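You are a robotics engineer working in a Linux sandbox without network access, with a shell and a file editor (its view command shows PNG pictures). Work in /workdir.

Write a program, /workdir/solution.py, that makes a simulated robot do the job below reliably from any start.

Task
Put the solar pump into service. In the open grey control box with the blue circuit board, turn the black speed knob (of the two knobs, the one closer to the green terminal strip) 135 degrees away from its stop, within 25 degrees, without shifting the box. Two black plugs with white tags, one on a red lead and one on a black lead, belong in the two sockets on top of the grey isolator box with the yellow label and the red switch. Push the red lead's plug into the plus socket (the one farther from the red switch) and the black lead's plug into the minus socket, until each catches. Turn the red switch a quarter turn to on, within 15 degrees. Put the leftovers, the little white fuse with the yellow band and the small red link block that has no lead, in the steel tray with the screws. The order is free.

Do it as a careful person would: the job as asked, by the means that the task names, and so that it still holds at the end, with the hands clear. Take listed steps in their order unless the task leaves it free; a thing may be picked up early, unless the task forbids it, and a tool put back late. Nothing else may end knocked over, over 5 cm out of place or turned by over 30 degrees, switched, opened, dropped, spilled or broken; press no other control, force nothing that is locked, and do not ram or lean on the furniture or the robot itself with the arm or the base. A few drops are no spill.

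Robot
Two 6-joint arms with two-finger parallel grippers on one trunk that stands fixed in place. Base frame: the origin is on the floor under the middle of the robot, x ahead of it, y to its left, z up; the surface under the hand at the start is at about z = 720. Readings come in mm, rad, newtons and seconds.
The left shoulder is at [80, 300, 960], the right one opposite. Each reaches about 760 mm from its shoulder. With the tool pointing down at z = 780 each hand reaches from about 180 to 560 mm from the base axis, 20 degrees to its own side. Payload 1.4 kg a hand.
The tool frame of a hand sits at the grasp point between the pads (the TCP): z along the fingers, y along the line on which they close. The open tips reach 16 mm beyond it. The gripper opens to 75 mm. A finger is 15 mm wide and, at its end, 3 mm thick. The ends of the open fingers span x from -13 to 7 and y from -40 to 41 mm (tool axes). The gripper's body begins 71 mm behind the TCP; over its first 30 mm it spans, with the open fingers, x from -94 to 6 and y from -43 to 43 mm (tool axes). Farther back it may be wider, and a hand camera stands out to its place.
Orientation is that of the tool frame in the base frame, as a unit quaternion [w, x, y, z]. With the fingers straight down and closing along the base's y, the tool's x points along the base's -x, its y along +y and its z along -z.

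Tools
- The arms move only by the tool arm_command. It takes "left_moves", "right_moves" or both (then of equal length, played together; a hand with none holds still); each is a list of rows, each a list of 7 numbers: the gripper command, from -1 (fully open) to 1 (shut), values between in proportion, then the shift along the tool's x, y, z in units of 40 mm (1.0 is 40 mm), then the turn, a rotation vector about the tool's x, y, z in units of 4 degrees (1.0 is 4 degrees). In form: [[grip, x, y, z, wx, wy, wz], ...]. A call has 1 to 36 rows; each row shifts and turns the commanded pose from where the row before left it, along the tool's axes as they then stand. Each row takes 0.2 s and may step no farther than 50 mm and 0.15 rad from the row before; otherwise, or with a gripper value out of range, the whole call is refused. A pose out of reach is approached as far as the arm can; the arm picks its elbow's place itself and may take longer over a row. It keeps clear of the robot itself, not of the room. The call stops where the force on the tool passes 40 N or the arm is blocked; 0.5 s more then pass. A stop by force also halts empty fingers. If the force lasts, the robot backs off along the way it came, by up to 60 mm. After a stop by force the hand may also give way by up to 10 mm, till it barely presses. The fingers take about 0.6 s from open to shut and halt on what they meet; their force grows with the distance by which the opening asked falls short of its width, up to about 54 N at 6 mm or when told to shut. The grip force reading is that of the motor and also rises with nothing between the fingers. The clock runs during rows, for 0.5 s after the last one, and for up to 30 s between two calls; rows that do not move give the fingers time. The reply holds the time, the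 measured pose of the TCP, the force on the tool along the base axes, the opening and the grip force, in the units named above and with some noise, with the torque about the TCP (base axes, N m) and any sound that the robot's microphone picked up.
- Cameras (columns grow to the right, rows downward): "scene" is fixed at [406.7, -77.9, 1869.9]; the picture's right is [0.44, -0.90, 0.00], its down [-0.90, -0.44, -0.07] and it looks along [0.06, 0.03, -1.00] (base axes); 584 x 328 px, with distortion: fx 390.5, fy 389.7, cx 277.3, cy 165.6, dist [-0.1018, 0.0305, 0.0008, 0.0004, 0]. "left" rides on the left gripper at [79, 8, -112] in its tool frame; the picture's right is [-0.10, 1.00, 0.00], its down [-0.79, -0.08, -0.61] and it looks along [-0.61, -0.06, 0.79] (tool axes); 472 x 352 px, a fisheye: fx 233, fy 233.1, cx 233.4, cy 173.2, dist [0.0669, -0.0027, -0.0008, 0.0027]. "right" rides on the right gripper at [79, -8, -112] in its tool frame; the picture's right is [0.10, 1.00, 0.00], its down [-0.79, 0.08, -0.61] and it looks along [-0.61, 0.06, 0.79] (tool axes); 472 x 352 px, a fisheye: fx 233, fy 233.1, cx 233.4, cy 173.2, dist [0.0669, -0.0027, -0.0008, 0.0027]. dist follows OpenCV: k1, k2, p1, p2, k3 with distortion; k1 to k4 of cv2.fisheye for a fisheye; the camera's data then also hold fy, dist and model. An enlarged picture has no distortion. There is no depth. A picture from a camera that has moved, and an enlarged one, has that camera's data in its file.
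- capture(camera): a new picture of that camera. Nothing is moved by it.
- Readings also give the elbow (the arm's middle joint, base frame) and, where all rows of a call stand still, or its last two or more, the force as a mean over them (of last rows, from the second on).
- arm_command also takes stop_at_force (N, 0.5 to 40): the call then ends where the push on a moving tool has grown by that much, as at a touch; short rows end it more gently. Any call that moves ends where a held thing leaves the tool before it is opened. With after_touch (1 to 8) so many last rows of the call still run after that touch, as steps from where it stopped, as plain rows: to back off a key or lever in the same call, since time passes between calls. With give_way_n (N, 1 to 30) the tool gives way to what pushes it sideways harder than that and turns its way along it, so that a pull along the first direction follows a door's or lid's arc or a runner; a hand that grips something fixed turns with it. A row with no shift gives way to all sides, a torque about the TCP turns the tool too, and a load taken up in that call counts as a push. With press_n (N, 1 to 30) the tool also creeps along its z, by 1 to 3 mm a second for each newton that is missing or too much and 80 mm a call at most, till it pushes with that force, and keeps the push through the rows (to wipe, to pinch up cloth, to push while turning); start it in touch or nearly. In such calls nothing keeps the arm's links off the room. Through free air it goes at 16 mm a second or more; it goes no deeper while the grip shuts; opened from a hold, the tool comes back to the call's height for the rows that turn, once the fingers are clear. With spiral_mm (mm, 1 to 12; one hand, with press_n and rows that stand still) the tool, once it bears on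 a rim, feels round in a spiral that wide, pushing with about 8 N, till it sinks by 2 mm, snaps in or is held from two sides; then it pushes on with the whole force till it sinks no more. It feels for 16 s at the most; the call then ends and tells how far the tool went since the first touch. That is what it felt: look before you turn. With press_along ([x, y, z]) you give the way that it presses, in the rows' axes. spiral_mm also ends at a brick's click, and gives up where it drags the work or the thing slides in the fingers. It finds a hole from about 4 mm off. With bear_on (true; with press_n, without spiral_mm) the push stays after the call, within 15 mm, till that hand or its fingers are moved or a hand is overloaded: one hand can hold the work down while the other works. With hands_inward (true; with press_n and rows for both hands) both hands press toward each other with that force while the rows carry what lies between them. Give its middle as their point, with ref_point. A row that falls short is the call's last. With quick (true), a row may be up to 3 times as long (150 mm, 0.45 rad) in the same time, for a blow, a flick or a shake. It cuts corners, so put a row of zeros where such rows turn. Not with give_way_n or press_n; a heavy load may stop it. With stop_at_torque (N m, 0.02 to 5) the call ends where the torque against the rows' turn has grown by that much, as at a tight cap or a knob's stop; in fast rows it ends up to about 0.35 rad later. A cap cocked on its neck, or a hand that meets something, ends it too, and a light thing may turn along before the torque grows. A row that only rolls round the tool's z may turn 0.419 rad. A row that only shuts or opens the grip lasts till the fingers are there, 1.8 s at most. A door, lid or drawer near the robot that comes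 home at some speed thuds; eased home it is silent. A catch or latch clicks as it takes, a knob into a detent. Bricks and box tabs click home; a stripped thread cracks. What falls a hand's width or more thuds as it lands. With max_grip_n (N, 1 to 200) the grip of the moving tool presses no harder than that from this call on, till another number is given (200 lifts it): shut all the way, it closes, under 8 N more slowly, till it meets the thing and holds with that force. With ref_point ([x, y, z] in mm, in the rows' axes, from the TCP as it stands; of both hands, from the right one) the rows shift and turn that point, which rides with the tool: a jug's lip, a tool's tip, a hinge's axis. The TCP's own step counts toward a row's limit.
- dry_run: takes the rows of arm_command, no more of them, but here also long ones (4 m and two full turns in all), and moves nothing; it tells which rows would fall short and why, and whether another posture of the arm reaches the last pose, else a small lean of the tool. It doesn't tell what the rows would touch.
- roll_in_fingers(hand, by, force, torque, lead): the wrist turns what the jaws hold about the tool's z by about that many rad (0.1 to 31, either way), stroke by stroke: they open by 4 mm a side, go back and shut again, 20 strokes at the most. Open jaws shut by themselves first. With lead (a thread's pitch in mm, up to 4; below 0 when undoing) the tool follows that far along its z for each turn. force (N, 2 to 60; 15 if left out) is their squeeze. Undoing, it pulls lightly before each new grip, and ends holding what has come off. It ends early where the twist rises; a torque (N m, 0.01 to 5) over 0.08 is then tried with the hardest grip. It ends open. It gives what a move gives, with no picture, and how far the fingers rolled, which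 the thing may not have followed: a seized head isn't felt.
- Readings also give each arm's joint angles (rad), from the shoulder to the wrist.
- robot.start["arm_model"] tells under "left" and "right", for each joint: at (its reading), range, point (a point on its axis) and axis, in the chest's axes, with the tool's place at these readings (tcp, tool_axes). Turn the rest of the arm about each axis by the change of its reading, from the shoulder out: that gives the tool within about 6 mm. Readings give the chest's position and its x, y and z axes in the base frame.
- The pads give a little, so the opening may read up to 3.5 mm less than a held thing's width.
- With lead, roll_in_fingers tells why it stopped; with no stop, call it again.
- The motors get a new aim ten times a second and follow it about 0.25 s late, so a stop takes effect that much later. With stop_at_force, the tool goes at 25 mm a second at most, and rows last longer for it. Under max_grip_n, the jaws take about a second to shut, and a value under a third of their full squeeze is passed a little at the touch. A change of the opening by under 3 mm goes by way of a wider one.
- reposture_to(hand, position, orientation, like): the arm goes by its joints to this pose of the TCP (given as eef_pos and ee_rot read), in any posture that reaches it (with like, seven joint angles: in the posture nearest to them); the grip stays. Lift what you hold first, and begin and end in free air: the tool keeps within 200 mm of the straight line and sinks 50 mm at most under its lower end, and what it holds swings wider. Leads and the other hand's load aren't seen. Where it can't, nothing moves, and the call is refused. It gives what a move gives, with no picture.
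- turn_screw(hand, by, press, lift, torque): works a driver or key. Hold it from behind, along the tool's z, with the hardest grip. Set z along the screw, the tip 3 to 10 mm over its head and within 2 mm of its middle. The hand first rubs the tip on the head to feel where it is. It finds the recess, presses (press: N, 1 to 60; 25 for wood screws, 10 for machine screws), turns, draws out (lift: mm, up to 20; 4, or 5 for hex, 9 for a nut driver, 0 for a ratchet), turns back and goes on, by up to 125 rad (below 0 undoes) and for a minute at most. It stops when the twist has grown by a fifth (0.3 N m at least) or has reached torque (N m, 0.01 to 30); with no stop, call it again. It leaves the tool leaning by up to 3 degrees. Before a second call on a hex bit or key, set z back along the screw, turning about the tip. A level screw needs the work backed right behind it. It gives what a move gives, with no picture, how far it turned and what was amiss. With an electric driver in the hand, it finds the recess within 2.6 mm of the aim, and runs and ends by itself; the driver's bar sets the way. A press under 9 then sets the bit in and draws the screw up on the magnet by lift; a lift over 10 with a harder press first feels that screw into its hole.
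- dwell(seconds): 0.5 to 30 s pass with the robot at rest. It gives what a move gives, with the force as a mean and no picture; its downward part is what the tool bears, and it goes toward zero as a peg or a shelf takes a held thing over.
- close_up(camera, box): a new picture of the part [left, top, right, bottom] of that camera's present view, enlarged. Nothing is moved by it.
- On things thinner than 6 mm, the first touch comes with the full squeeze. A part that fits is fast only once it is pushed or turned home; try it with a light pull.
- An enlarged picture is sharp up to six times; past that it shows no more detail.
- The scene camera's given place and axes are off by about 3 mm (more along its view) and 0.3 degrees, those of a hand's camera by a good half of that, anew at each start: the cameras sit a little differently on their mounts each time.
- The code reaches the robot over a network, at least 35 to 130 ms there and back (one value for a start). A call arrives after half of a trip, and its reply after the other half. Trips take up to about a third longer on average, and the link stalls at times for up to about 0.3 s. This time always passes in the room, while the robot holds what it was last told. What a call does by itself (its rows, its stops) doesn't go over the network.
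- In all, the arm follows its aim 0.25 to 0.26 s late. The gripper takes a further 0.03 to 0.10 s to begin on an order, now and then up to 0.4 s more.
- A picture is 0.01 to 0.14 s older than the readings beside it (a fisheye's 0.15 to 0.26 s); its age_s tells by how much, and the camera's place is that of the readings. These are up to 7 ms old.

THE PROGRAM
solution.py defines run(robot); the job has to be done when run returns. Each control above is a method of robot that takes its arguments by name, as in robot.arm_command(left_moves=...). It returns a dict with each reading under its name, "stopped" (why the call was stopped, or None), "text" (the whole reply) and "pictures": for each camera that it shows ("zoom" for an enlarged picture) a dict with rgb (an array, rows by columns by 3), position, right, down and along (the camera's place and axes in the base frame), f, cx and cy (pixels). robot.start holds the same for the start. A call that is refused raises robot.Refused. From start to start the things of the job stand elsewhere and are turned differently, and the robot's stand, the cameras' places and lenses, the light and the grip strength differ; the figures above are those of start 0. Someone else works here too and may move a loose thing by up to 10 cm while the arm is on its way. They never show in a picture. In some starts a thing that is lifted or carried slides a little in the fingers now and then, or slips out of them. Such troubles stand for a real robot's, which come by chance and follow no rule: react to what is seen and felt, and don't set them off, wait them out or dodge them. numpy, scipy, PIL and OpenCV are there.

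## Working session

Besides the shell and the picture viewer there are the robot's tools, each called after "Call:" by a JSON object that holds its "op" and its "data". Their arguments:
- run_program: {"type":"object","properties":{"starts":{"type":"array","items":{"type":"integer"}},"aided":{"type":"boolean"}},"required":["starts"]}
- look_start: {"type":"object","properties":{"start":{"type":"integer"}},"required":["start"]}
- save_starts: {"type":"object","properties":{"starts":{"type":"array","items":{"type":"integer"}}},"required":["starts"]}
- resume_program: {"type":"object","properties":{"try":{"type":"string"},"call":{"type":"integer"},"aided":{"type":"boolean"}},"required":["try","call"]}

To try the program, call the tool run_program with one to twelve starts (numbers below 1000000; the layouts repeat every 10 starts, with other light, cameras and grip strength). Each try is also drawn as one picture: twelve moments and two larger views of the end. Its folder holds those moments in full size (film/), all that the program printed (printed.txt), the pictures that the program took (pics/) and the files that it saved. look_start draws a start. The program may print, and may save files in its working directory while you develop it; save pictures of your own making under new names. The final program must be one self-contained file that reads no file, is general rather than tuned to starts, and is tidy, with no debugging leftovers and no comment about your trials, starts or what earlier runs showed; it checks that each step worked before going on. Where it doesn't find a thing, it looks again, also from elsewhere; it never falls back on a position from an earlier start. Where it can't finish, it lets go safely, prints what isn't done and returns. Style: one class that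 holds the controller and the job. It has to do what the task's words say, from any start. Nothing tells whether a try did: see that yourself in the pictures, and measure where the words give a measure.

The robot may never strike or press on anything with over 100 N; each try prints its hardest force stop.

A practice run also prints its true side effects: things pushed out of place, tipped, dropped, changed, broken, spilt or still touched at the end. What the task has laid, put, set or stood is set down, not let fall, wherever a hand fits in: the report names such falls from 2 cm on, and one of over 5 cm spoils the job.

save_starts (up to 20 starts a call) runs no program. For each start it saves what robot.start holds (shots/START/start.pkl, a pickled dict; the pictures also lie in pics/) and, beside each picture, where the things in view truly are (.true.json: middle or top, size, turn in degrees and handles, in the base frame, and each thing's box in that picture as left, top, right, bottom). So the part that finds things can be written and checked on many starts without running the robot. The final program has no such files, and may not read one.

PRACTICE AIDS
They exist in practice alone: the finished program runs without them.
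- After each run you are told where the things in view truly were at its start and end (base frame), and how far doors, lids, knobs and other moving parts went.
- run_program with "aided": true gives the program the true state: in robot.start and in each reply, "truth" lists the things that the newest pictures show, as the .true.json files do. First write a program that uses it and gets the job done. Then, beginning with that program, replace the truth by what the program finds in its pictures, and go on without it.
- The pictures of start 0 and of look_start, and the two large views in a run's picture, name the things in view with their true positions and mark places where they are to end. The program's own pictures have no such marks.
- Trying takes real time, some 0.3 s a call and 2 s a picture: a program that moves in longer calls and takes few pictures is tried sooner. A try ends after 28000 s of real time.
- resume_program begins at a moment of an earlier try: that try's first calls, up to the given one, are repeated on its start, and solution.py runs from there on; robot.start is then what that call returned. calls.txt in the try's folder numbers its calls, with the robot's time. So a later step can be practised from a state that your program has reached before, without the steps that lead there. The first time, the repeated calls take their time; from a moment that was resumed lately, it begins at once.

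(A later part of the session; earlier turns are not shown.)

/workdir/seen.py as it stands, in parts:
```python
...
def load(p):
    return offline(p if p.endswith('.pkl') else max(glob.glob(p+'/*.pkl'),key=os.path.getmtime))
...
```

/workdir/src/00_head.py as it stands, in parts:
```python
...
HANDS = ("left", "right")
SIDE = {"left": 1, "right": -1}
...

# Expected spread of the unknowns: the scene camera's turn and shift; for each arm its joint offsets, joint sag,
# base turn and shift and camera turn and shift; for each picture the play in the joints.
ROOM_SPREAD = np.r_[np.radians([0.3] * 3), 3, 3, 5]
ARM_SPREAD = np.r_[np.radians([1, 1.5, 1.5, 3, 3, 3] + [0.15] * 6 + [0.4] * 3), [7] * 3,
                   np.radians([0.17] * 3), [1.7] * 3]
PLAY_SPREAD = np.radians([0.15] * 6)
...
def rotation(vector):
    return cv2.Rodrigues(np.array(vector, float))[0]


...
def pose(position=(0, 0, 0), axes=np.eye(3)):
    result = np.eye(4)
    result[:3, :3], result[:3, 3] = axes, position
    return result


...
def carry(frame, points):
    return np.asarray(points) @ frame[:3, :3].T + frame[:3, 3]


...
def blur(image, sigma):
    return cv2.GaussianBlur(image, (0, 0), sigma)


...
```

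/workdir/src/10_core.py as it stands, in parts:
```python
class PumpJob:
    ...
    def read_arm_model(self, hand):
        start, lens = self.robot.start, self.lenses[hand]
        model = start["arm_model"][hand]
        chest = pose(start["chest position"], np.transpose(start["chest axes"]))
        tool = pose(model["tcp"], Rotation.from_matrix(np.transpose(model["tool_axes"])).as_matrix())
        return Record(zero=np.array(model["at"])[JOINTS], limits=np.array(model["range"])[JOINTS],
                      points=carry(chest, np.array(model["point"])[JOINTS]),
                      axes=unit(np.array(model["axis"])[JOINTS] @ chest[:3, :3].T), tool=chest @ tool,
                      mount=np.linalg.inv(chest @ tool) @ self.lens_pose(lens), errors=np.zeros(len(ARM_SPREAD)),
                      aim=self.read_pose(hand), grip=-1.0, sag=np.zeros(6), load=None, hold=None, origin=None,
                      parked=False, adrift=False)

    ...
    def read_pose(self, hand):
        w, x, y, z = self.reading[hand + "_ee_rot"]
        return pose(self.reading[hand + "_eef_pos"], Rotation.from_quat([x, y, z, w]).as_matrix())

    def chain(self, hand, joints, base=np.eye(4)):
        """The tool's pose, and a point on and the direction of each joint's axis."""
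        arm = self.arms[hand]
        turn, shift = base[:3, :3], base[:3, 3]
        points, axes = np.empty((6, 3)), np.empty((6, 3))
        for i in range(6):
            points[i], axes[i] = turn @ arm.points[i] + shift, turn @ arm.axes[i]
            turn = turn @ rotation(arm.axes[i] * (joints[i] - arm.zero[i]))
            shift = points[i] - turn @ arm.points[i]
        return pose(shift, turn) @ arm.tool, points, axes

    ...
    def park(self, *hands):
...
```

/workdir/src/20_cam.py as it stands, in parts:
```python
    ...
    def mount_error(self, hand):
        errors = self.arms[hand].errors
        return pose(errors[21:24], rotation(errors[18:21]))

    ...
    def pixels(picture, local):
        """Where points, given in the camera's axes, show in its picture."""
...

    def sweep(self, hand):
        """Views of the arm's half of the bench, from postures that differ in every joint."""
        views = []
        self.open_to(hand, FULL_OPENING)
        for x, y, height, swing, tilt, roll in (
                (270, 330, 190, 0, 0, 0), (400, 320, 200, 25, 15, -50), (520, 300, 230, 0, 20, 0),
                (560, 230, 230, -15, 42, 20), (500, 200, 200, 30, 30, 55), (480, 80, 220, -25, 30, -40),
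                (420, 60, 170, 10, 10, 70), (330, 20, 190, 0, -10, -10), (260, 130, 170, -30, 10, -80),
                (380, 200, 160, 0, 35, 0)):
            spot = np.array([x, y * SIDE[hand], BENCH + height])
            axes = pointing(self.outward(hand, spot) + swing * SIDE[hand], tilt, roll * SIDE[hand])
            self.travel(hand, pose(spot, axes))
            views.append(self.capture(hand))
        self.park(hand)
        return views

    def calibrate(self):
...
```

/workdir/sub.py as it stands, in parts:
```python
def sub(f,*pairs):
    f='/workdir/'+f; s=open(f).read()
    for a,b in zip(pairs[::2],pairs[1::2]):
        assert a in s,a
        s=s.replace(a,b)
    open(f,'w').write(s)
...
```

```bash
cd /workdir; cat harness.py devjob.py lg.sh sub.py seen.py t9.py exp_knob.py an38.py
```

```text
import copy, sys, os, pickle, time, traceback, glob
sys.path.insert(0,'/workdir')
import numpy as np, cv2
import job
from job import *
np.set_printoptions(precision=1,suppress=True,linewidth=200)
class Dev(PumpJob):
    def __init__(s,robot,state=None,at=None):
        s._log=open('log.txt','w'); s.ncalls=0; s.truth={}
        if state:
            s.__dict__.update(pickle.load(open(state,'rb'))); s.robot=robot; upgrade(s); s.troubles=(RuntimeError,LookupError,robot.Refused)
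            if at:
                s.ncalls=at; s.reading=robot.start
                for h in HANDS: s.arms[h].aim,s.arms[h].grip=s.trace[at][h]
                if 'more' in s.trace[at]:
                    A,L,s.places,s.matings,s.knob_stop=s.trace[at]['more']
                    for h in HANDS: s.arms[h].__dict__.update(A[h]); s.arms[h].load={t.name:t for t in (FUSE,LINK,RED_PLUG,BLACK_PLUG)}.get(L[h])
                s.matings=s.matings or {l:Record(socket=None,hold=None,caught=False) for l in SOCKET_PLACES}; s.seen=[x for x in s.__dict__.get('seen',[]) if x[4]<=at]; s.allviews=[]
        else:
            PumpJob.__init__(s,robot); s.note(robot.start)
    def note(s,r):
        for t in r.get('truth') or []: s.truth[t['name']]=t
    def P(s,*a): print(s.ncalls,*a,file=s._log,flush=True)
    def call(s,c,**k):
        s.ncalls+=1
        r=PumpJob.call(s,c,**k); s.note(r); s.mark()
        extra=[l for l in r['text'].split('\n') if not l.startswith(('left_','right_','chest','t:','taken')) and 'joints allow' not in l and 'times; it has' not in l and l.strip() and (r['stopped'] or 'stops so far' not in l)]
        if extra: s.P('  >>',c,' | '.join(extra)[:330])
        return r
    def mark(s): s.__dict__.setdefault('trace',{})[s.ncalls]={'more':copy.deepcopy(({h:{k:getattr(s.arms[h],k) for k in ('sag','hold','origin','parked','adrift')} for h in HANDS},{h:s.arms[h].load and s.arms[h].load.name for h in HANDS},s.places,s.matings,s.knob_stop)),**{h:(s.arms[h].aim.copy(),s.arms[h].grip) for h in HANDS}}
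    def make_view(s,c,p):
        v=PumpJob.make_view(s,c,p); v.call=s.ncalls; v.truth=dict(s.truth); s.__dict__.setdefault('allviews',[]).append(v); return v
    def send(s,*a,**k):
        r=PumpJob.send(s,*a,**k); s.mark(); return r
    def save(s,name):
        pickle.dump({k:v for k,v in s.__dict__.items() if k not in('robot','_log','dbg','troubles')},open(name+'.pkl','wb')); s.P('saved',name)
    def T(s,n): return np.array(s.truth[n]['centre'],float)
    def show(s,h,tag=''):
        T=s.tool(h); s.P(tag,h,T[:3,3],'z',np.round(T[:3,2],3).tolist(),'F',s.reading[h+'_force'],'w',s.opening(h))
PumpJob.bench=BENCH
def upgrade(j):
    if len(j.room)==7: j.levelling=pose(-j.room[6]*UP); j.room=j.room[:6]
    for k,v in (('places',{}),('matings',{}),('knob_stop',None),('snaps',0),('random',np.random.default_rng(0))): j.__dict__.setdefault(k,v)
    j.matings=j.matings or {l:Record(socket=None,hold=None,caught=False) for l in SOCKET_PLACES}
    for a in j.arms.values():
        for k,v in (('sag',np.zeros(6)),('load',None),('hold',None),('origin',None),('parked',False),('adrift',False)): a.__dict__.setdefault(k,v)
    for v in j.views+[v for l in j.__dict__.get('shots',{}).values() for v in l if v]: v.__dict__.setdefault('opening',75.)
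def offline(path):
    j=Dev.__new__(Dev); j.__dict__.update(pickle.load(open(path,'rb'))); j._log=sys.stdout; j.random=np.random.default_rng(0); upgrade(j)
    f=os.path.dirname(path)+'/recal.dat'
    if os.path.exists(f):
        E,j.room,j.levelling,plays=pickle.load(open(f,'rb'))
        for h in HANDS: j.arms[h].errors=E[h]
        for v,p in zip(j.views,plays): v.play=p
    return j
def last(n=1): return sorted(glob.glob('/workdir/runs/*'))[-n]
def vray(j,v,uv):
    p=v.picture; E=j.eye(v); d=E[:3,:3]@[(uv[0]-p['cx'])/p['f'],(uv[1]-p['cy'])/p['f'],1]; return E[:3,3],unit(d)
def vtri(j,obs):
    A=np.zeros((3,3));b=np.zeros(3);R=[vray(j,v,uv) for v,uv in obs]
    for o,d in R: M=np.eye(3)-np.outer(d,d);A+=M;b+=M@o
    X=np.linalg.solve(A,b); return X,max(np.linalg.norm(np.cross(X-o,d)) for o,d in R).round(1)
def draw_top(t,step=10):
    im=t.rgb[...,::-1].copy(); im[~t.valid]//=3
    for k in (0,1):
        for c in np.arange(np.ceil(t.origin[k]/step)*step,t.origin[k]+t.scale*im.shape[1-k],step):
            u=int(round((c-t.origin[k])/t.scale))
            cv2.line(im,*(((u,0),(u,6)) if k==0 else ((0,u),(6,u))),(0,255,255))
            if c%(2*step)==0: cv2.putText(im,str(int(c)),(u-12,18) if k==0 else (8,u+4),0,0.35,(0,255,255))
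    return im
def logsettle(s,h,g,tol=0.8,tries=6):
    np.set_printoptions(precision=2)
    for i in range(tries):
        q=s.joints(h); l0=s.aimed_joints(h)-q; need=s.solve(h,g@np.linalg.inv(s.tool(h))@s.true_chain(h,q)[0],q)[0]-q
        d=PumpJob.settle(s,h,g,tol,1); q1=s.joints(h)
        s.P('  lead',np.degrees(l0),'need',np.degrees(need),'aim',np.degrees(s.aimed_joints(h)-q),'moved',np.degrees(q1-q),round(d,1))
        if d<tol: break
    np.set_printoptions(precision=1); return d
Trouble=RuntimeError
from harness import *
NAMES={'fuse':'yellow-banded suspect fuse','link block':'tank sensor link',"red lead's plug":'plus array plug',"black lead's plug":'minus array plug','tray':'screw tray','knobs':'speed knob','isolator':'isolator switch'}
class Job(Dev):
    def tr(s,n):
        t=s.truth.get(NAMES.get(n,n))
        return t and ' '.join(f"{k[0]}={t[k]}" for k in ('centre','yaw','tilt','now') if k in t).replace('.0','')
    def recognise(s,thing,view,place,*a):
        r=PumpJob.recognise(s,thing,view,place,*a)
        s.P('see',thing.name,view and view.camera[0],(f'{r.score:.2f} {r.place[[0,1,3]]}' if r else f'NONE near {place[:2]}'),'|',s.tr(thing.name))
        s.__dict__.setdefault('seen',[]).append((thing.name,view,place,r,s.ncalls)); return r
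    def pick(s,thing,place,way):
        s.P('pick',thing.name,way.hand,np.round(way.hold[:3,2],2).tolist(),way.skew); PumpJob.pick(s,thing,place,way); s.P('picked w',s.opening(way.hand))
    def put_down(s,hand,tool):
        s.P('put',hand,tool[:3,3]); PumpJob.put_down(s,hand,tool)
    def let_go(s,hand):
        try: PumpJob.let_go(s,hand)
        except Exception as e: s.P('TROUBLE let_go',hand,repr(e)); raise
    def follow(s,hand,path):
        a=s.arms[hand]; D=s.__dict__.get('drops',{}).get(a.load and a.load.name)
        if D and len(path)>2:
            d=D[0]; d['n']-=1
            if d['n']<=0:
                D.pop(0); k=max(1,int(len(path)*d['at'])); PumpJob.follow(s,hand,path[:k]); g=a.grip; l=a.load
                s.P('DROP',l.name,s.tool(hand)[:3,3]); s.open_to(hand,l.width+8); a.grip=g; a.load=l; path=path[k:] or path[-1:]
        return PumpJob.follow(s,hand,path)
    def approach(s,hand,goal,*a):
        n=s.ncalls; PumpJob.approach(s,hand,goal,*a); s.P('lowered',s.ncalls-n,'err',s.tool(hand)[:3,3]-goal[:3,3],round(gap(s.tool(hand),goal)[1],1))
    def pointer_angle(s,x):
        a=PumpJob.pointer_angle(s,x); s.P('pointer',round(a),s.tr('pump control box')); return a
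    def switch_angle(s,x):
        a=PumpJob.switch_angle(s,x); s.P('switch',round(a)); return a
    def wiggle(s,socket,*a):
        PumpJob.wiggle(s,socket,*a); s.P('wiggle',a[:3],np.round(a[3:],2).tolist(),s.tip_at(socket),'w',s.opening('right'))
    def sight_plug(s,m):
        p=s.tool('right')@np.linalg.inv(m.hold); r=PumpJob.sight_plug(s,m)
        s.P('sight',r and f"mouth {r[0]} tip {r[1][:3,3]} d {r[1][:3,3]-p[:3,3]} ax {57.3*r[1][:2,0]}"); return r
    def side_fit(s,*a):
        r=PumpJob.side_fit(s,*a); s.P('side',a[0].name,a[1].camera[0],round(r[0],2)); s.__dict__.setdefault('sides',[]).append((a[0].name,a[1],a[2],r,s.ncalls)); return r
    def plug_stands(s,m):
        r=PumpJob.plug_stands(s,m); s.P('stands',r,[(t['centre'],t['tilt']) for n,t in s.truth.items() if 'array plug' in n]); return r
    def seat(s,m):
        r=PumpJob.seat(s,m); s.P('seat',r,s.tip_at(m)); return r
    def close(s,hand,f):
        w=PumpJob.close(s,hand,f); s.P('closed',w); return w
    def attempt(s,step,*a,tries=6):
        def f(*a):
            try: step(*a)
            except Exception as e: s.P('TROUBLE',step.__name__,repr(e)); raise
        t0=time.time(); r=PumpJob.attempt(s,f,*a,tries=getattr(s,'tries',tries))
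        s.P('==',step.__name__,getattr(a[0],'name','') if a else '',r or 'ok',f"{time.time()-t0:.0f}s t={s.reading['t']:.0f}")
        if getattr(s,'saving',True) and step.__name__!='park': s.save(f'c{s.ncalls}')
        return r
    def do(s,names):
        S={'cal':(s.calibrate,),'fuse':(s.clear_away,FUSE),'link':(s.clear_away,LINK),'knob':(s.set_knob,),'switch':(s.switch_on,),'red':(s.plug_in,RED_PLUG),'black':(s.plug_in,BLACK_PLUG),'park':(s.park,*HANDS)}
        try:
            for n in names.split(): s.attempt(*S[n])
        except Exception: s.P(traceback.format_exc()); s.save('crash')
OFFS={'fuse':(0,0,0),'link block':(0,0,90),"red lead's plug":(-47,0,90),"black lead's plug":(-47,0,90),'tray':(0,0,90),'knobs':(0,0,None),'isolator':(0,0,None)}
def true_place(name,truth,bench=720.):
    t=truth.get(NAMES[name])
    if not t: return None
    x,y,d=OFFS[name]; yaw={'knobs':-11.,'isolator':0.}.get(name) if d is None else t['yaw']+d
    return np.r_[(np.array(t['centre'])-about('z',yaw)@[x,y,0])[:2],bench,yaw]
#!/bin/bash
# brief log of the last N runs
for r in $(ls -d /workdir/runs/* | tail -${1:-1}); do echo "## $(basename $r)"; grep -E "TROUBLE|DROP|==|NONE|>>|Traceback|Error|seat|pointer|switch [0-9-]" $r/log.txt | grep -v "see socket l NONE" | sed -E "s/ lead's plug//; s/>> arm_command //; s/RuntimeError//" | cut -c1-${2:-110} | tr '\n' ';'; echo; done
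def sub(f,*pairs):
    f='/workdir/'+f; s=open(f).read()
    for a,b in zip(pairs[::2],pairs[1::2]):
        assert a in s,a
        s=s.replace(a,b)
    open(f,'w').write(s)
def between(f,a,b,new):
    f='/workdir/'+f; s=open(f).read(); i=s.index(a); k=s.index(b,i) if b else len(s)
    open(f,'w').write(s[:i]+new+s[k:])
from an11 import *
TH={t.name:t for t in (FUSE,LINK,RED_PLUG,BLACK_PLUG,TRAY,ISOLATOR,KNOBS,SOCKET)}
def load(p):
    return offline(p if p.endswith('.pkl') else max(glob.glob(p+'/*.pkl'),key=os.path.getmtime))
if __name__=='__main__':
    j=load(sys.argv[1]); want=[int(c) for c in sys.argv[2].split(',')]; ims=[]
    for n,v,pl,r,c in j.seen:
        if c in want and v:
            th=TH[n]; pl=np.r_[pl[:2],j.bench,pl[3]]
            s=r or max(j.sightings(th,[v],carry(level(pl),th.seed.at),35)+[j.fit(th,v,pl,[8,8,0,10],th.middle,2000)],key=lambda s:s.score)
            print(c,n,round(s.score,2),s.place,groups(j,th,s,th.span),v.truth.get('x'))
            ims+=[cv2.resize(v.picture['rgb'][...,::-1],(250,250)),draw(j,th,s,th.radius+12,250)]
    mont(ims,min(6,len(ims)),'v/a.png')
from seen import *
import multiprocessing as mp
OFF={0:(0,0),1:(50,0),2:(0,50),3:(0,50),4:(50,0),5:(50,0),6:(0,0),7:(0,50),8:(50,50),9:(0,50)}
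def first(j,name,cmax=1e9):
    return next((r for n,v,pl,r,c in j.seen if n==name and r),None)
def one(r):
    j=load(r); o=[r[-2:],str([int(np.degrees(j.arms[h].errors[3])) for h in HANDS])]; t0=time.time()
    off=OFF[int(r[-1])]
    place=np.array([592+off[0],239+off[1],720,-11.])
    def grasp(roll, lean):
        along = unit(np.array([np.tan(np.radians(lean)), -np.tan(np.radians(10)), -1.0]))
        across = unit(np.cross(along, heading(roll - 90)))
        axes = np.c_[np.cross(across, along), across, along]
        return level(place) @ pose(KNOBS.seed.at - 5 * UP - axes @ [2, 0, 11], axes)
    o.append('knob '+str(next((lean for lean in (20, 25, 30, 35,40) if j.reaches('left', grasp(24, lean), grasp(-8, lean), margin=0.05)), None)))
    place=np.array([666+off[0],-279+off[1],720,0.])
    def grasp(angle, tilt):
        swing = min(0.7 * angle, 45.0)
        axes = pointing(swing, tilt, -bearing(heading(angle - swing) * [np.cos(np.radians(tilt)), 1, 0]))
        return level(place) @ pose(81 * UP - 8 * axes[:, 2], axes)
    o.append('sw '+str(next((tilt for tilt in range(50, 75, 3) if j.reaches('right', grasp(0, tilt), grasp(90, tilt))), None)))
    for lead,offset in SOCKET_PLACES.items():
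        m=carry(level(place),offset); so=pose(m,about('z',j.outward('right',m)))
        M=Record(socket=so,hold=np.linalg.inv(PLUG_AXIS)@j.grip(RED_PLUG,180,-22))
        q=[j.solve('right',j.standing(M,t,nod=n)) for t,n in (((0,0,60),0),((0,0,5),12),((0,0,-8),0))]
        o.append(f"{lead[0]} e{min(a[0][2] for a in q):.2f} m{max(a[1] for a in q):.0f}")
        p=m+25*UP
        o.append('w'+str([next((t for t in range(0,30,7) if j.viewpoint('left',p,320,az+t-j.outward('left',p),55) is not None),None) for az in (-52,-60)]))
        o.append('v'+str(int(j.viewpoint('right',m,237) is not None)))
    tray=first(j,'tray'); j.places={}
    for th in (FUSE,LINK):
        s=first(j,th.name)
        if s and tray:
            slots=j.slots(th,tray); way=j.plan(th,s.place,slots); o.append(th.name[:4]+' '+(f'{way.hand[0]}{way.cost:.0f}' if way else 'restage'))
    for th in (RED_PLUG,BLACK_PLUG):
        s=first(j,th.name)
        if s:
            way=j.way_to_plug(th,s.place); any_=next(j.pick_ups(th,s.place),None); o.append(th.lead+' '+(f'{way.cost:.0f}' if way else f'restage{any_ and round(any_.cost)}'))
    return ' '.join(o)+f' {time.time()-t0:.0f}s'
if __name__=='__main__':
    with mp.Pool(2) as p:
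        for o in p.imap(one,sorted(glob.glob('runs/035_*')+glob.glob('runs/032_*'))): print(o,flush=True)
from devjob import *
def twist(j,place,degrees,X,tilt=10,mid=8,deep=5,force=15,span=0.44,opening=23):
    def grasp(roll, lean):
        along = unit(np.array([np.tan(np.radians(lean)), -np.tan(np.radians(tilt)), -1.0]))
        across = unit(np.cross(along, heading(roll - 90)))
        axes = np.c_[np.cross(across, along), across, along]
        return level(place) @ pose(KNOBS.seed.at - deep * UP - axes @ [X, 0, 11], axes)
    hand="left"; self=j
    lean = next((lean for lean in (20, 25, 30, 35) if self.reaches(hand, grasp(24, lean), grasp(-8, lean), margin=0.05)), None)
    strokes = int(abs(degrees) / 36) + 1
    swing = span * degrees / strokes
    first = grasp(mid + swing, lean); back = -first[:3, 2]
    self.open_to(hand, opening)
    self.travel(hand, shifted(first, 95 * back))
    self.approach(hand, shifted(first, 35 * back), 20 * back)
    glimpse = self.recognise(KNOBS, self.zoom(hand, carry(level(place), KNOBS.middle), 55), place, 10, 0.85)
    place = glimpse.place if glimpse else place
    first, last = grasp(mid + swing, lean), grasp(mid - swing, lean)
    self.approach(hand, first, 45 * back)
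    o=[]
    def at(): return carry(np.linalg.inv(j.tool(hand))@level(place),KNOBS.seed.at-deep*UP)-[0,0,11]
    for stroke in range(strokes):
        if stroke: self.line(hand, first, step=25)
        a=at(); w=self.close(hand, force); b=at()
        self.line(hand, last, step=20); c=at()
        self.open_to(hand, opening); j.P('STROKE',X,a,b,c,at(),w)
    self.line(hand, shifted(last, -60 * last[:3, 2]), step=10)
def series(j,opts,deg=70):
    s=j.find(KNOBS); p=j.pointer_angle(s)
    for o in opts:
        twist(j,s.place,deg,**o)
        s2=j.find(KNOBS); p2=j.pointer_angle(s2)
        j.P('RESULT',o,'turned',round(wrap(p-p2)),'box',(s2.place-s.place)[[0,1,3]]); s,p=s2,p2
    j.save('k')
from seen import *
from scipy.optimize import minimize
from scipy.ndimage import map_coordinates
np.set_printoptions(precision=2)
D=pickle.load(open('fing.dat','rb'))
def outline(T,h):
    P=np.vstack([np.linspace((5,a,-4),(5,b,14),8) for a,b in T.reshape(-1,2)]); return P*[1,SIDE[h],1]
def score(k,T,s):
    E,lens,mount,_=D[k]; sp=PumpJob.pixels(lens,carry(np.linalg.inv(mount),outline(T,k[1]))-s)
    return map_coordinates(blur(E,0.7),[sp[...,1],sp[...,0]],order=1).mean(-1)
T=np.array([-45.5,-42,-31.5,-37,33.5,38,45.5,42.])
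G=np.mgrid[-6:6.1:.5,-6:6.1:.5,-6:6.1:1].reshape(3,-1).T
for it in range(4):
    S={}
    for k in D:
        s=G[score(k,T,G[:,None]).argmax()]; S[k]=minimize(lambda s:-score(k,T,s),s,method='Nelder-Mead',options=dict(initial_simplex=s+np.r_[[[0,0,0]],.3*np.eye(3)],xatol=.02)).x
    A=np.array([S[k]*[SIDE[k[1]],1,1] for k in D]); m=A.mean(0); print('mean',m,'sd',A.std(0),'score',np.round(np.percentile([score(k,T,S[k]) for k in D],[0,50]),2))
    for k in D: S[k]=S[k]-m*[SIDE[k[1]],1,1]
    for i in range(0,8,2):
        def f(x):
            U=T.copy(); U[i:i+2]=x; return -sum(score(k,U,S[k]) for k in list(D)[::2]+list(D)[1::6])
        T[i:i+2]=minimize(f,T[i:i+2],method='Nelder-Mead',options=dict(initial_simplex=T[i:i+2]+np.r_[[[0,0]],.7*np.eye(2)],xatol=.03)).x
    print(T)
B=np.array([D[k][3][3:] for k in D]); A=np.array([S[k] for k in D])
print('corr with fitted',[np.corrcoef(A[:,i],B[:,i])[0,1].round(2) for i in range(3)],'fitted mean',B.mean(0),B.std(0))
for h in HANDS: print(h,np.array([S[k] for k in D if k[1]==h]).mean(0))
print({k[0]:S[k].round(1).tolist() for k in D if k[1]=='left' and k[0]>='40'})
```

```bash
cd /workdir; cat an37.py an39.py; cat solution.py; ls runs | tail -20; cat runs/037_start41/log.txt | cut -c1-200 | head -120
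```

```text
from seen import *
def edge_image(views):
    out=0
    for v in views:
        L=blur(np.log(v.picture['rgb']+np.float32(12)),0.6)
        out=out+np.tanh(5*np.linalg.norm(np.dstack(np.gradient(L,axis=(0,1))),axis=2))
    return out/len(views)
if __name__=='__main__':
  D={}
  for r in sorted(glob.glob('runs/03[125]_*')):
    j=load(min(glob.glob(r+'/*.pkl'),key=os.path.getmtime))
    for h in HANDS: D[r[-2:],h]=(edge_image([v for v in j.views if v.camera==h][:10]),{k:v for k,v in j.lenses[h].items() if k!='rgb'},j.arms[h].mount,j.arms[h].errors[18:24])
  pickle.dump(D,open('fing.dat','wb'))
  ims=[]
  for k in list(D)[:4]:
    E,lens,mount,_=D[k]
    y,z=np.meshgrid(np.arange(-55,55,.15),np.arange(-15,25,.15))
    sp=PumpJob.pixels(lens,carry(np.linalg.inv(mount),np.dstack([0*y+5,y*SIDE[k[1]],z]))).astype(np.float32)
    im=cv2.cvtColor(np.uint8(255*cv2.remap(E,sp,None,cv2.INTER_CUBIC).clip(0,1)),cv2.COLOR_GRAY2BGR)
    for p in range(-50,51,5):
        for q in range(-10,21,5): cv2.circle(im,(int((p+55)/.15),int((q+15)/.15)),2 if p%10==0 and q%10==0 else 1,(0,0,255),-1)
    ims.append(im)
  cv2.imwrite('v/a.png',np.vstack([np.hstack(ims[:2]),np.hstack(ims[2:])]))
from seen import *
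j=load('runs/036_start41/k.pkl')
S=[x[3] for x in j.seen if x[0]=='knobs' and x[3]][:3]
k=load('runs/037_start46'); S2=[x[3] for x in k.seen if x[0]=='knobs' and x[3]][:1]
x,y=np.meshgrid(np.arange(-40,45,.25),np.arange(-15,45,.25)); H=np.arange(25,62,1.); C=[]
for h in H:
    G=[]
    for s in S:
        rgb,val=j.sample(s.view,carry(level(s.seeming),np.dstack([x,y,0*x+h]))); g=np.log(rgb+np.float32(12)).mean(2); g=blur(g,1)-blur(g,6); G.append(g/np.sqrt(blur(g*g,6)+2e-4)*val)
    C.append(blur(G[0]*G[1]+G[0]*G[2],8))
C=np.array(C); Z=H[C.argmax(0)]; ok=C.max(0)>0.9
im=cv2.applyColorMap(np.uint8((Z-25)/37*255),cv2.COLORMAP_JET); im[~ok]=0
for q in range(10,240,20):
    for p in range(10,340,24):
        if ok[q,p]: cv2.putText(im,str(int(Z[q,p])),(p-8,q+4),0,.3,(255,255,255))
rgb=j.sample(S[0].view,carry(level(S[0].seeming),np.dstack([x,y,0*x+45])))[0][...,::-1]
cv2.imwrite('v/a.png',cv2.resize(np.hstack([im,np.clip(rgb*1.5,0,255).astype(np.uint8)]),None,fx=2,fy=2))
import sys; sys.path.insert(0,'/workdir')
from exp_knob import *
def run(robot):
    j=Job(robot,'/workdir/runs/035_start41/c276.pkl',82)
    series(j,[dict(X=-1),dict(X=-3),dict(X=-5),dict(X=-7)],64)
032_start17
032_start18
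032_start19
032_start32
033_start32
034_start32
035_start40
035_start41
035_start42
035_start43
035_start44
035_start45
035_start46
035_start47
036_start41
037_start41
037_start43
037_start46
037_start48
038_start41
78 == calibrate  ok 201s t=109
78 saved c78
81 see knobs l 0.87 [640.8 240.5 -11.9] | None
81 pointer 158 None
89 lowered 6 err [-1.3 -0.   0.5] 0.3
91 see knobs l 0.64 [636.3 241.4 -10.8] | None
95 lowered 4 err [-1.8  1.  -2.1] 0.3
96 closed 15.8
100   >> arm_command stopped in row 5 (left hand): the held thing left the tool; the commanded pose is now the measured one
101 closed 0.0
101 TROUBLE set_knob RuntimeError('the fingers missed the knob')
110 see knobs l 0.88 [641.8 239.4 -10.7] | None
110 pointer 157 None
118 lowered 6 err [-0.2 -0.8 -0.2] 0.5
120 see knobs l 0.63 [636.7 240.6 -10.9] | None
123 lowered 3 err [-1.7 -0.6 -0.1] 0.4
124 closed 15.4
128 closed 15.6
129   >> arm_command stopped in row 7 (left hand): the held thing left the tool; the commanded pose is now the measured one
134 closed 15.6
135   >> arm_command stopped in row 7 (left hand): the held thing left the tool; the commanded pose is now the measured one
140 closed 0.0
140 TROUBLE set_knob RuntimeError('the fingers missed the knob')
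149 see knobs l 0.88 [642.9 236.8 -10.3] | None
149 pointer 156 None
157 lowered 6 err [ 0.3 -1.2  1.5] 0.2
159 see knobs l 0.63 [637.9 238.5 -10.5] | None
163 lowered 4 err [ 0.5  1.4 -0.8] 0.2
164 closed 15.4
168 closed 0.7
168 TROUBLE set_knob RuntimeError('the fingers missed the knob')
176 see knobs l 0.88 [643.9 235.4  -9.7] | None
176 pointer 156 None
184 lowered 6 err [-1.   1.3  0.3] 0.2
186 see knobs l 0.63 [638.9 237.2  -9.6] | None
192 lowered 6 err [-0.9  0.2 -1.9] 0.6
193 closed 16.3
197 closed 0.0
197 TROUBLE set_knob RuntimeError('the fingers missed the knob')
205 see knobs l 0.87 [643.5 235.   -9.8] | None
205 pointer 157 None
213 lowered 6 err [-2.1 -0.2 -0.4] 0.2
216 see knobs l 0.63 [639.6 236.   -8.8] | None
221 lowered 5 err [-2.  -0.   1.3] 0.4
222 closed 15.4
226 closed 16.5
230 closed 17.6
231   >> arm_command stopped in row 7 (left hand): the held thing left the tool; the commanded pose is now the measured one
236   >> arm_command stopped in row 5 (left hand): the held thing left the tool; the commanded pose is now the measured one
237 closed 0.0
237 TROUBLE set_knob RuntimeError('the fingers missed the knob')
246 see knobs l 0.89 [644.7 233.3  -9.5] | None
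246 pointer 156 None
253 lowered 5 err [0.3 0.6 1.5] 0.4
255 see knobs l 0.64 [639.6 234.7  -9. ] | None
261 lowered 6 err [-0.6 -0.4 -1. ] 0.5
262 closed 15.8
266 closed 16.5
270   >> arm_command stopped in row 6 (left hand): the held thing left the tool; the commanded pose is now the measured one
271 closed 0.0
271 TROUBLE set_knob RuntimeError('the fingers missed the knob')
276 == set_knob  the fingers missed the knob 668s t=552
276 saved c276
279 see tray r 0.70 [ 213.3 -132.1  146.5] | None
283 see fuse r 0.92 [404.8 -21.1  12.8] | None
283 pick fuse right [0.34, 0.0, -0.94] 0
288 see fuse r 0.91 [ 405.6  -21.1 -165.8] | None
295 lowered 6 err [-0.6  1.7  0.5] 0.1
296 closed 8.8
297 picked w 8.8
300 see tray r 0.60 [ 215.3 -132.9  146.7] | None
300 put right [ 255.1 -126.3  744.3]
305 lowered 4 err [-0.3  0.6  0.6] 0.1
312 see tray r 0.73 [ 214.1 -133.1  -34.8] | None
316 see fuse r 0.93 [ 248.4 -122.1  146.6] | None
316 == clear_away fuse ok 192s t=666
316 saved c316
320 see tray r 0.74 [ 214.7 -131.6  145.1] | None
324 see link block r 0.90 [258.6 -29.1  -0.4] | None
324 pick link block right [-0.5, 0.0, -0.87] -12
329 see link block r 0.90 [260.2 -28.6  -0.5] | None
335 lowered 5 err [0.6 0.9 1.9] 0.4
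336 closed 15.0
337 picked w 15.0
340 see tray r 0.53 [ 216.2 -132.5  146.6] | None
340 put right [ 221.  -106.   745.1]
347 lowered 6 err [0.6 0.3 0.6] 0.2
354 see tray r 0.71 [ 214.1 -131.8  146.5] | None
358 see link block r 0.89 [212.5 -99.6 -34.4] | None
358 == clear_away link block ok 102s t=742
358 saved c358
362 see isolator r 0.62 [ 708.8 -279.    -0.3] | None
365 see socket r 0.90 [ 683.3 -149.8  128.3] | None
368 see socket r 0.88 [ 684.6 -198.2   32.9] | None
371 see red lead's plug r 0.84 [460.4  29.2  89.3] | None
371 pick red lead's plug right [0.37, -0.0, -0.93] 0
375 see red lead's plug r 0.81 [461.2  25.5  90. ] | None
382 lowered 6 err [-2.  -0.2 -1.5] 0.6
383 closed 15.8
384 picked w 15.8
391 see socket l 0.87 [ 688.2 -153.2    7.8] | None
391 side held plug l 0.86
393 see socket r 0.91 [ 681.7 -153.4 -151.8] | None
393 side held plug r 0.97
393 sight mouth [ 687.3 -152.3  790.2] tip [ 680.3 -151.   838.4] d [ 0.6  0.3 -0.1] ax [0.8 0.2]
402 wiggle (-6, -6, -3) [] [ 0.1  0.4 -3.4] w 15.8
403 wiggle (-4, -16, -3) [[-0.06, 0.0, 1.0]] [ 0.3  1.2 -4.4] w 15.8
404   >> arm_command heard: snap
404 wiggle (-4, -20, -3) [[-0.17, 0.03, 1.0]] [ 0.9  0.4 -6.7] w 15.8
404 seat True [ 0.9  0.4 -6.7]
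409 see socket l NONE near [ 687.3 -152.3] | None
409 side standing plug l 0.91
409 stands True []
409 == plug_in red lead's plug ok 346s t=902
409 saved c409
414 see black lead's plug l 0.76 [494.6 178.2 -98.4] | None
415 pick black lead's plug left [0.0, 0.0, -1.0] 0
419 see black lead's plug l 0.80 [491.9 175.6 -98. ] | None
426 lowered 6 err [-1.   0.   1.7] 0.3
427 closed 15.2
```

```bash
cd /workdir; cat runs/038_start41/log.txt | cut -c1-160; echo; cat runs/036_start41/log.txt | grep -E "RESULT|STROKE|see" | cut -c1-160; for r in runs/037_start4[368] runs/035_start4[0245]; do echo $r; sed -n '1,/== set_knob/p' $r/log.txt | grep -E "see knobs|closed|pointer|lowered" | sed 's/| None//; s/ None//' | tr '\n' ';' | cut -c1-900; echo; done
```

```text
86 see knobs l 0.89 [641.4 241.3 -11. ] | None
86 pointer 157 None
93 lowered 5 err [-1.5 -0.1  1.4] 0.3
95 see knobs l 0.64 [636.7 239.8 -10.8] | None
101 lowered 6 err [-3.1  0.1 -1.5] 0.3
102 closed 16.1
104 STROKE -1 [-0.1 -3.4 -0.5] [-0.3 -0.7 -1.8] [-0.9  0.8 -1.6] [ 0.5  1.  -1.1] 16.1
106 closed 17.6
108 STROKE -1 [ 1.7 -3.6 -5.5] [ 1.4 -1.4 -5.2] [ 1.7 -1.6 -5.5] [-1.6 -4.2 -1.3] 17.6
115 see knobs l 0.90 [638.  240.2 -12. ] | None
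115 pointer 111 None
115 RESULT {'X': -1} turned 46 box [-3.4 -1.1 -0.9]
123 lowered 6 err [-0.1  0.4 -0.4] 0.3
125 see knobs l 0.64 [633.8 240.7 -12.5] | None
130 lowered 5 err [-0.1  1.2  0.7] 0.4
131 closed 14.7
133 STROKE -3 [-2.   0.3  1. ] [-2.2 -0.5  0.8] [-2.1  1.4  1.6] [-1.1  1.8  2. ] 14.7
135 closed 16.5
137 STROKE -3 [-0.1 -3.8 -3.3] [-0.8 -1.1 -3.3] [-0.8  0.1 -3.3] [ 0.3  0.4 -2.8] 16.5
143 see knobs l 0.90 [637.7 240.4 -12.5] | None
143 pointer 43 None
143 RESULT {'X': -3} turned 67 box [-0.4  0.2 -0.5]
151 lowered 6 err [-1.  -1.2 -0.9] 0.4
153 see knobs l 0.64 [632.9 241.  -12.6] | None
158 lowered 5 err [-1.2  2.4  3.1] 0.2
159 closed 14.1
161 STROKE -5 [-3.4  0.   3.8] [-3.6  0.1  3.1] [-3.4  2.   3.3] [-2.3  2.4  4.4] 14.1
163 closed 16.5
165 STROKE -5 [-1.1 -3.1 -3.1] [-2.1 -0.9 -3.2] [-2.   0.6 -2.7] [-1.2  0.4 -2.7] 16.5
171 see knobs l 0.89 [635.8 241.1 -13.2] | None
171 pointer -12 None
171 RESULT {'X': -5} turned 55 box [-1.8  0.7 -0.8]
176 lowered 3 err [-1.8 -1.8  1.2] 0.3
178 see knobs l 0.64 [632.1 241.4 -13.7] | None
184 lowered 6 err [0.8 3.1 2.9] 0.6
185 closed 15.0
187 STROKE -7 [-4.7  2.   3.3] [-4.1 -0.6  0.2] [-4.1  1.8  0.9] [-2.6  1.7  1.4] 15.0
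189 closed 16.5
191 STROKE -7 [-1.2 -3.9 -4.1] [-2.6 -1.1 -4.1] [-2.5 -1.5 -4.1] [-1.1 -1.4 -4. ] 16.5
197 see knobs l 0.89 [633.3 241.  -14.1] | None
197 pointer -66 None
197 RESULT {'X': -7} turned 55 box [-2.5 -0.1 -0.8]
197 saved k

86 see knobs l 0.89 [638.3 242.6 -10.1] | c=[642, 239, 773] n=0
86 back 95 seeming [637.2 242.2 722.9 -10.1] place [638.3 242.6 720.  -10.1] in tool: seeming [ 1.9 -0.7 95.6] place [ 0.8 -0.8 98.5] find [ 4.1 -2.5 99.8]
94 see knobs l 0.86 [637.4 239.6 -10.1] | c=[642, 239, 773] n=0
94 back 60 seeming [636.7 239.3 721.8 -10.1] place [637.4 239.6 720.  -10.1] in tool: seeming [ 3.1  0.  66.5] place [ 2.4 -0.1 68.3] find [ 2.7 -2.4 69.2]
103 see knobs l 0.85 [637.5 239.6 -10. ] | c=[642, 239, 773] n=0
103 back 35 seeming [636.8 239.1 721.6 -10. ] place [637.5 239.6 720.  -10. ] in tool: seeming [ 3.2  3.3 39.7] place [ 2.3  3.2 41.2] find [ 2.6  0.9 42.1]
109 see knobs l 0.63 [637.7 239.6 -10.5] | c=[642, 239, 773] n=0
109 back 20 seeming [637.1 239.3 721.3 -10.5] place [637.7 239.6 720.  -10.5] in tool: seeming [ 3.9 -1.2 23.4] place [ 3.2 -1.3 24.7] find [ 3.6 -3.5 25.5]
114 see knobs l 0.52 [638.  240.2 -10.6] | c=[642, 239, 773] n=-0
114 back 0 seeming [638.7 240.8 718.4 -10.6] place [638.  240.2 720.  -10.6] in tool: seeming [ 0.1 -1.2  6.8] place [ 1.1 -1.1  5.2] find [ 2.  -2.9  6. ]
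runs/037_start43
82 see knobs l 0.83 [591.2 291.4 -10.7] ;82 pointer 156;89 lowered 5 err [-0.1  0.5 -0.4] 0.1;91 see knobs l 0.48 [590.6 290.9 -10.4] ;94 lowered 3 err [-0.7  0.4 -1.8] 0.3;95 closed 15.4;99 closed 16.3;103 closed 16.2;107 closed 16.3;115 see knobs l 0.82 [591.1 291.9 -10.1] ;115 pointer 47;122 lowered 5 err [-0.2  0.3  0.7] 0.3;125 see knobs l 0.48 [588.9 291.3 -11.1] ;129 lowered 4 err [-1.  -0.4  0.1] 0.4;130 closed 15.4;138 see knobs l 0.81 [590.7 292.  -11.1] ;138 pointer 22;

runs/037_start46
82 see knobs l 0.89 [586.1 235.8 -11.1] ;82 pointer 160;89 lowered 5 err [-0.7 -0.3  0.8] 0.3;91 see knobs l 0.63 [582.6 237.2 -11.1] ;94 lowered 3 err [-1.1  0.1  0.1] 0.2;95 closed 15.5;99 closed 16.3;103 closed 16.3;107 closed 16.6;115 see knobs l 0.89 [584.8 237.1 -11.9] ;115 pointer 34;

runs/037_start48
82 see knobs l 0.85 [645.  286.2 -10.1] ;82 pointer 160;89 lowered 4 err [-0.  -1.1 -0.1] 0.1;91 see knobs l 0.53 [643.9 287.1 -11.6] ;94 lowered 3 err [-1.7 -1.3  0.4] 0.4;95 closed 15.8;99 closed 17.4;103 closed 17.1;107 closed 17.3;115 see knobs l 0.86 [645.  287.5 -11. ] ;115 pointer 44;122 lowered 4 err [-1.3  0.2 -1.8] 0.6;124 see knobs l 0.50 [643.8 286.7 -10.6] ;130 lowered 6 err [-0.3 -1.2 -0.6] 0.2;131 closed 16.5;139 see knobs l 0.86 [644.7 287.4 -10.8] ;139 pointer 24;

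runs/035_start40
81 see knobs l 0.87 [591.1 237.8 -11.6] ;81 pointer 157;85 see knobs l 0.86 [588.8 242.2 -10.4] ;89 lowered 4 err [-1.2  0.   0.5] 0.2;90 closed 14.3;94 closed 15.1;98 closed 15.4;102 closed 15.4;111 see knobs l 0.87 [591.8 238.  -12. ] ;111 pointer 77;115 see knobs l 0.88 [588.4 241.7 -10.3] ;118 lowered 3 err [-1.1 -0.6 -1.1] 0.5;119 closed 15.1;123 closed 16.2;131 see knobs l 0.88 [591.6 238.2 -12.2] ;131 pointer 22;

runs/035_start42
81 see knobs l 0.85 [583.  291.1 -10.8] ;81 pointer 157;85 see knobs l 0.82 [580.3 294.  -10.9] ;89 lowered 4 err [-1.2  0.4 -0.5] 0.3;90 closed 14.0;94 closed 15.8;98 closed 15.6;102 closed 15.6;110 see knobs l 0.85 [583.8 291.7 -11.5] ;110 pointer 23;

runs/035_start44
80 see knobs l 0.89 [639.3 237.7 -11.2] ;80 pointer 158;84 see knobs l 0.86 [639.1 240.9 -10.8] ;90 lowered 6 err [-0.9 -0.8  0.4] 0.3;91 closed 14.5;95 closed 15.8;99 closed 16.2;103 closed 15.8;112 see knobs l 0.88 [640.7 238.2 -11.4] ;112 pointer 16;

runs/035_start45
81 see knobs l 0.87 [641.8 240.  -11.6] ;81 pointer 160;85 see knobs l 0.86 [641.  243.6 -10.4] ;90 lowered 5 err [-2.6 -1.  -4. ] 0.6;91 closed 16.1;95 closed 17.6;100 closed 15.9;105 closed 17.1;114 see knobs l 0.88 [642.6 239.  -10.9] ;114 pointer 158;118 see knobs l 0.85 [641.1 242.3  -9.9] ;121 lowered 3 err [-1.2  0.5 -1.8] 0.7;122 closed 15.6;126 closed 17.8;131 closed 17.4;136 closed 0.0;143 see knobs l 0.88 [644.8 236.8  -9.9] ;143 pointer 159;147 see knobs l 0.85 [642.7 240.5  -9.5] ;153 lowered 6 err [-2.6  0.7  1. ] 0.3;154 closed 15.0;158 closed 16.3;162 closed 16.3;166 closed 16.3;174 see knobs l 0.87 [642.8 237.6 -10.4] ;174 pointer 17;
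```

```bash
cd /workdir; cat > p1.py <<'EOF'
from sub import *
sub('src/00_head.py',
"""
# Expected spread of the unknowns""",
"""
# Points on the outline of the left hand's open fingertips as its camera sees them, in the tool frame.
FINGER_OUTLINE = np.vstack([np.linspace((5, root, -4), (5, tip, 14), 8)
                            for root, tip in ((-45.0, -41.8), (-30.9, -36.7), (33.6, 37.3), (45.1, 41.8))])

# Expected spread of the unknowns""",
"np.radians([0.17] * 3), [1.7] * 3]","np.radians([0.17] * 3), 0.5, 0.5, 1.2]")
sub('src/10_core.py',
"""                      aim=self.read_pose(hand), grip=-1.0, sag=np.zeros(6), load=None, hold=None, origin=None,
                      parked=False, adrift=False)""",
"""                      lens_shift=np.zeros(3), aim=self.read_pose(hand), grip=-1.0, sag=np.zeros(6), load=None,
                      hold=None, origin=None, parked=False, adrift=False)""")
sub('src/20_cam.py',
"""        errors = self.arms[hand].errors
        return pose(errors[21:24], rotation(errors[18:21]))""",
"""        arm = self.arms[hand]
        return pose(arm.lens_shift + arm.errors[21:24], rotation(arm.errors[18:21]))""",
'''    def sweep(self, hand):''',
'''    def sight_fingers(self, hand, views):
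        """Finds how a hand's camera sits from the outline of the open fingers, which is the same in all its views."""
        arm, edges = self.arms[hand], 0
        for view in views:
            log = blur(np.log(view.picture["rgb"] + np.float32(12)), 0.6)
            edges += blur(np.tanh(5 * np.linalg.norm(np.dstack(np.gradient(log, axis=(0, 1))), axis=2)), 0.7)
        outline = carry(np.linalg.inv(arm.mount), FINGER_OUTLINE * [1, SIDE[hand], 1])
        arm.lens_shift = np.zeros(3)
        for reach in (6.0, 1.0):
            shifts = arm.lens_shift + reach * np.mgrid[-1:1:25j, -1:1:25j, -1:1:13j].reshape(3, -1).T
            spots = self.pixels(self.lenses[hand], outline - shifts[:, None]).astype(np.float32)
            arm.lens_shift = shifts[cv2.remap(edges, spots, None, cv2.INTER_LINEAR).sum(1).argmax()]

    def sweep(self, hand):''',
"""        self.park(hand)
        return views""",
"""        self.park(hand)
        self.sight_fingers(hand, views)
        return views""")
sub('harness.py',"(('sag',np.zeros(6)),('load',None)","(('lens_shift',np.zeros(3)),('sag',np.zeros(6)),('load',None)")
EOF
python3 p1.py && ./build.sh
cat > t10.py <<'EOF'
from seen import *
np.set_printoptions(precision=2)
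import multiprocessing as mp
def one(r):
    j=load(min(glob.glob(r+'/*.pkl'),key=os.path.getmtime)); o=[r[5:]]
    for h in HANDS:
        j.sight_fingers(h,[v for v in j.views if v.camera==h][:10]); a=j.arms[h]
        o.append(f"{h[0]} shift {a.lens_shift} fitted {a.errors[21:24]} in tool {a.mount[:3,:3]@(a.lens_shift-a.errors[21:24])}")
    return ' '.join(o)
with mp.Pool(2) as p:
    for o in p.imap(one,sorted(glob.glob('runs/03[57]_*'))): print(o)
EOF
python3 t10.py
```

```text
035_start40 l shift [ 0.   -0.75  0.17] fitted [ 1.4  1.2 -0.4] in tool [ 1.32 -1.28  1.64] r shift [-0.25  0.75  0.67] fitted [ 0.05  1.81 -0.63] in tool [ 0.02 -0.31  1.67]
035_start41 l shift [-1.17  0.42 -4.33] fitted [-0.6   0.15 -3.6 ] in tool [ 0.29 -0.54 -0.74] r shift [0.42 0.42 2.67] fitted [1.1  2.73 0.84] in tool [ 0.64 -0.74  2.86]
035_start42 l shift [-1.42  0.    1.83] fitted [0.25 1.62 0.05] in tool [ 0.35 -1.64  2.4 ] r shift [ 0.5  -1.08 -5.33] fitted [ 0.13  0.11 -3.16] in tool [ 2.3   0.15 -0.99]
035_start43 l shift [0.25 2.17 2.67] fitted [0.09 2.32 0.2 ] in tool [-1.39  0.03  2.05] r shift [-0.5   1.42 -1.5 ] fitted [ 0.28  1.58 -1.04] in tool [ 0.33 -0.82 -0.27]
035_start44 l shift [-0.25 -3.17  0.33] fitted [-0.67  0.1  -0.09] in tool [2.28 0.64 2.34] r shift [ 0.67  0.58 -3.17] fitted [ 1.47  0.53 -2.51] in tool [ 0.28 -0.83 -0.55]
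035_start45 l shift [ 1.83 -2.42 -0.83] fitted [ 0.7   0.4  -0.84] in tool [2.1  1.35 1.73] r shift [1.17 0.58 1.33] fitted [ 1.05  0.68 -0.27] in tool [-0.89  0.2   1.33]
035_start46 l shift [-1.17  1.08  0.33] fitted [-0.27  0.88 -1.17] in tool [-0.99 -1.    1.06] r shift [ 0.5  1.5 -0.5] fitted [ 1.26  2.02 -0.81] in tool [ 0.15 -0.78  0.57]
035_start47 l shift [ 2.42 -0.92 -1.67] fitted [1.28 0.43 0.22] in tool [ 2.09  1.34 -0.67] r shift [ 0.83 -1.08  0.33] fitted [ 0.72  0.09 -0.42] in tool [0.48 0.07 1.31]
037_start41 l shift [-1.17  0.33 -4.33] fitted [-0.33  0.35 -3.45] in tool [ 0.63 -0.78 -0.69] r shift [0.42 0.42 2.67] fitted [0.98 2.06 1.09] in tool [ 0.28 -0.59  2.26]
037_start43 l shift [0.25 2.17 2.67] fitted [0.14 2.2  0.41] in tool [-1.36 -0.02  1.81] r shift [-0.5   1.42 -1.67] fitted [ 1.03  1.43 -0.92] in tool [ 0.31 -1.57 -0.58]
037_start46 l shift [-1.17  1.08  0.33] fitted [-0.3   0.88 -0.86] in tool [-0.8  -0.95  0.82] r shift [ 0.5   1.58 -0.67] fitted [ 1.27  2.18 -0.57] in tool [ 0.45 -0.82  0.29]
037_start48 l shift [ 1.5  -1.    1.17] fitted [ 1.06  1.74 -0.66] in tool [1.01 0.54 3.12] r shift [ 0.5  -1.08  0.67] fitted [ 0.56  1.03 -0.51] in tool [ 0.94 -0.16  2.22]
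```

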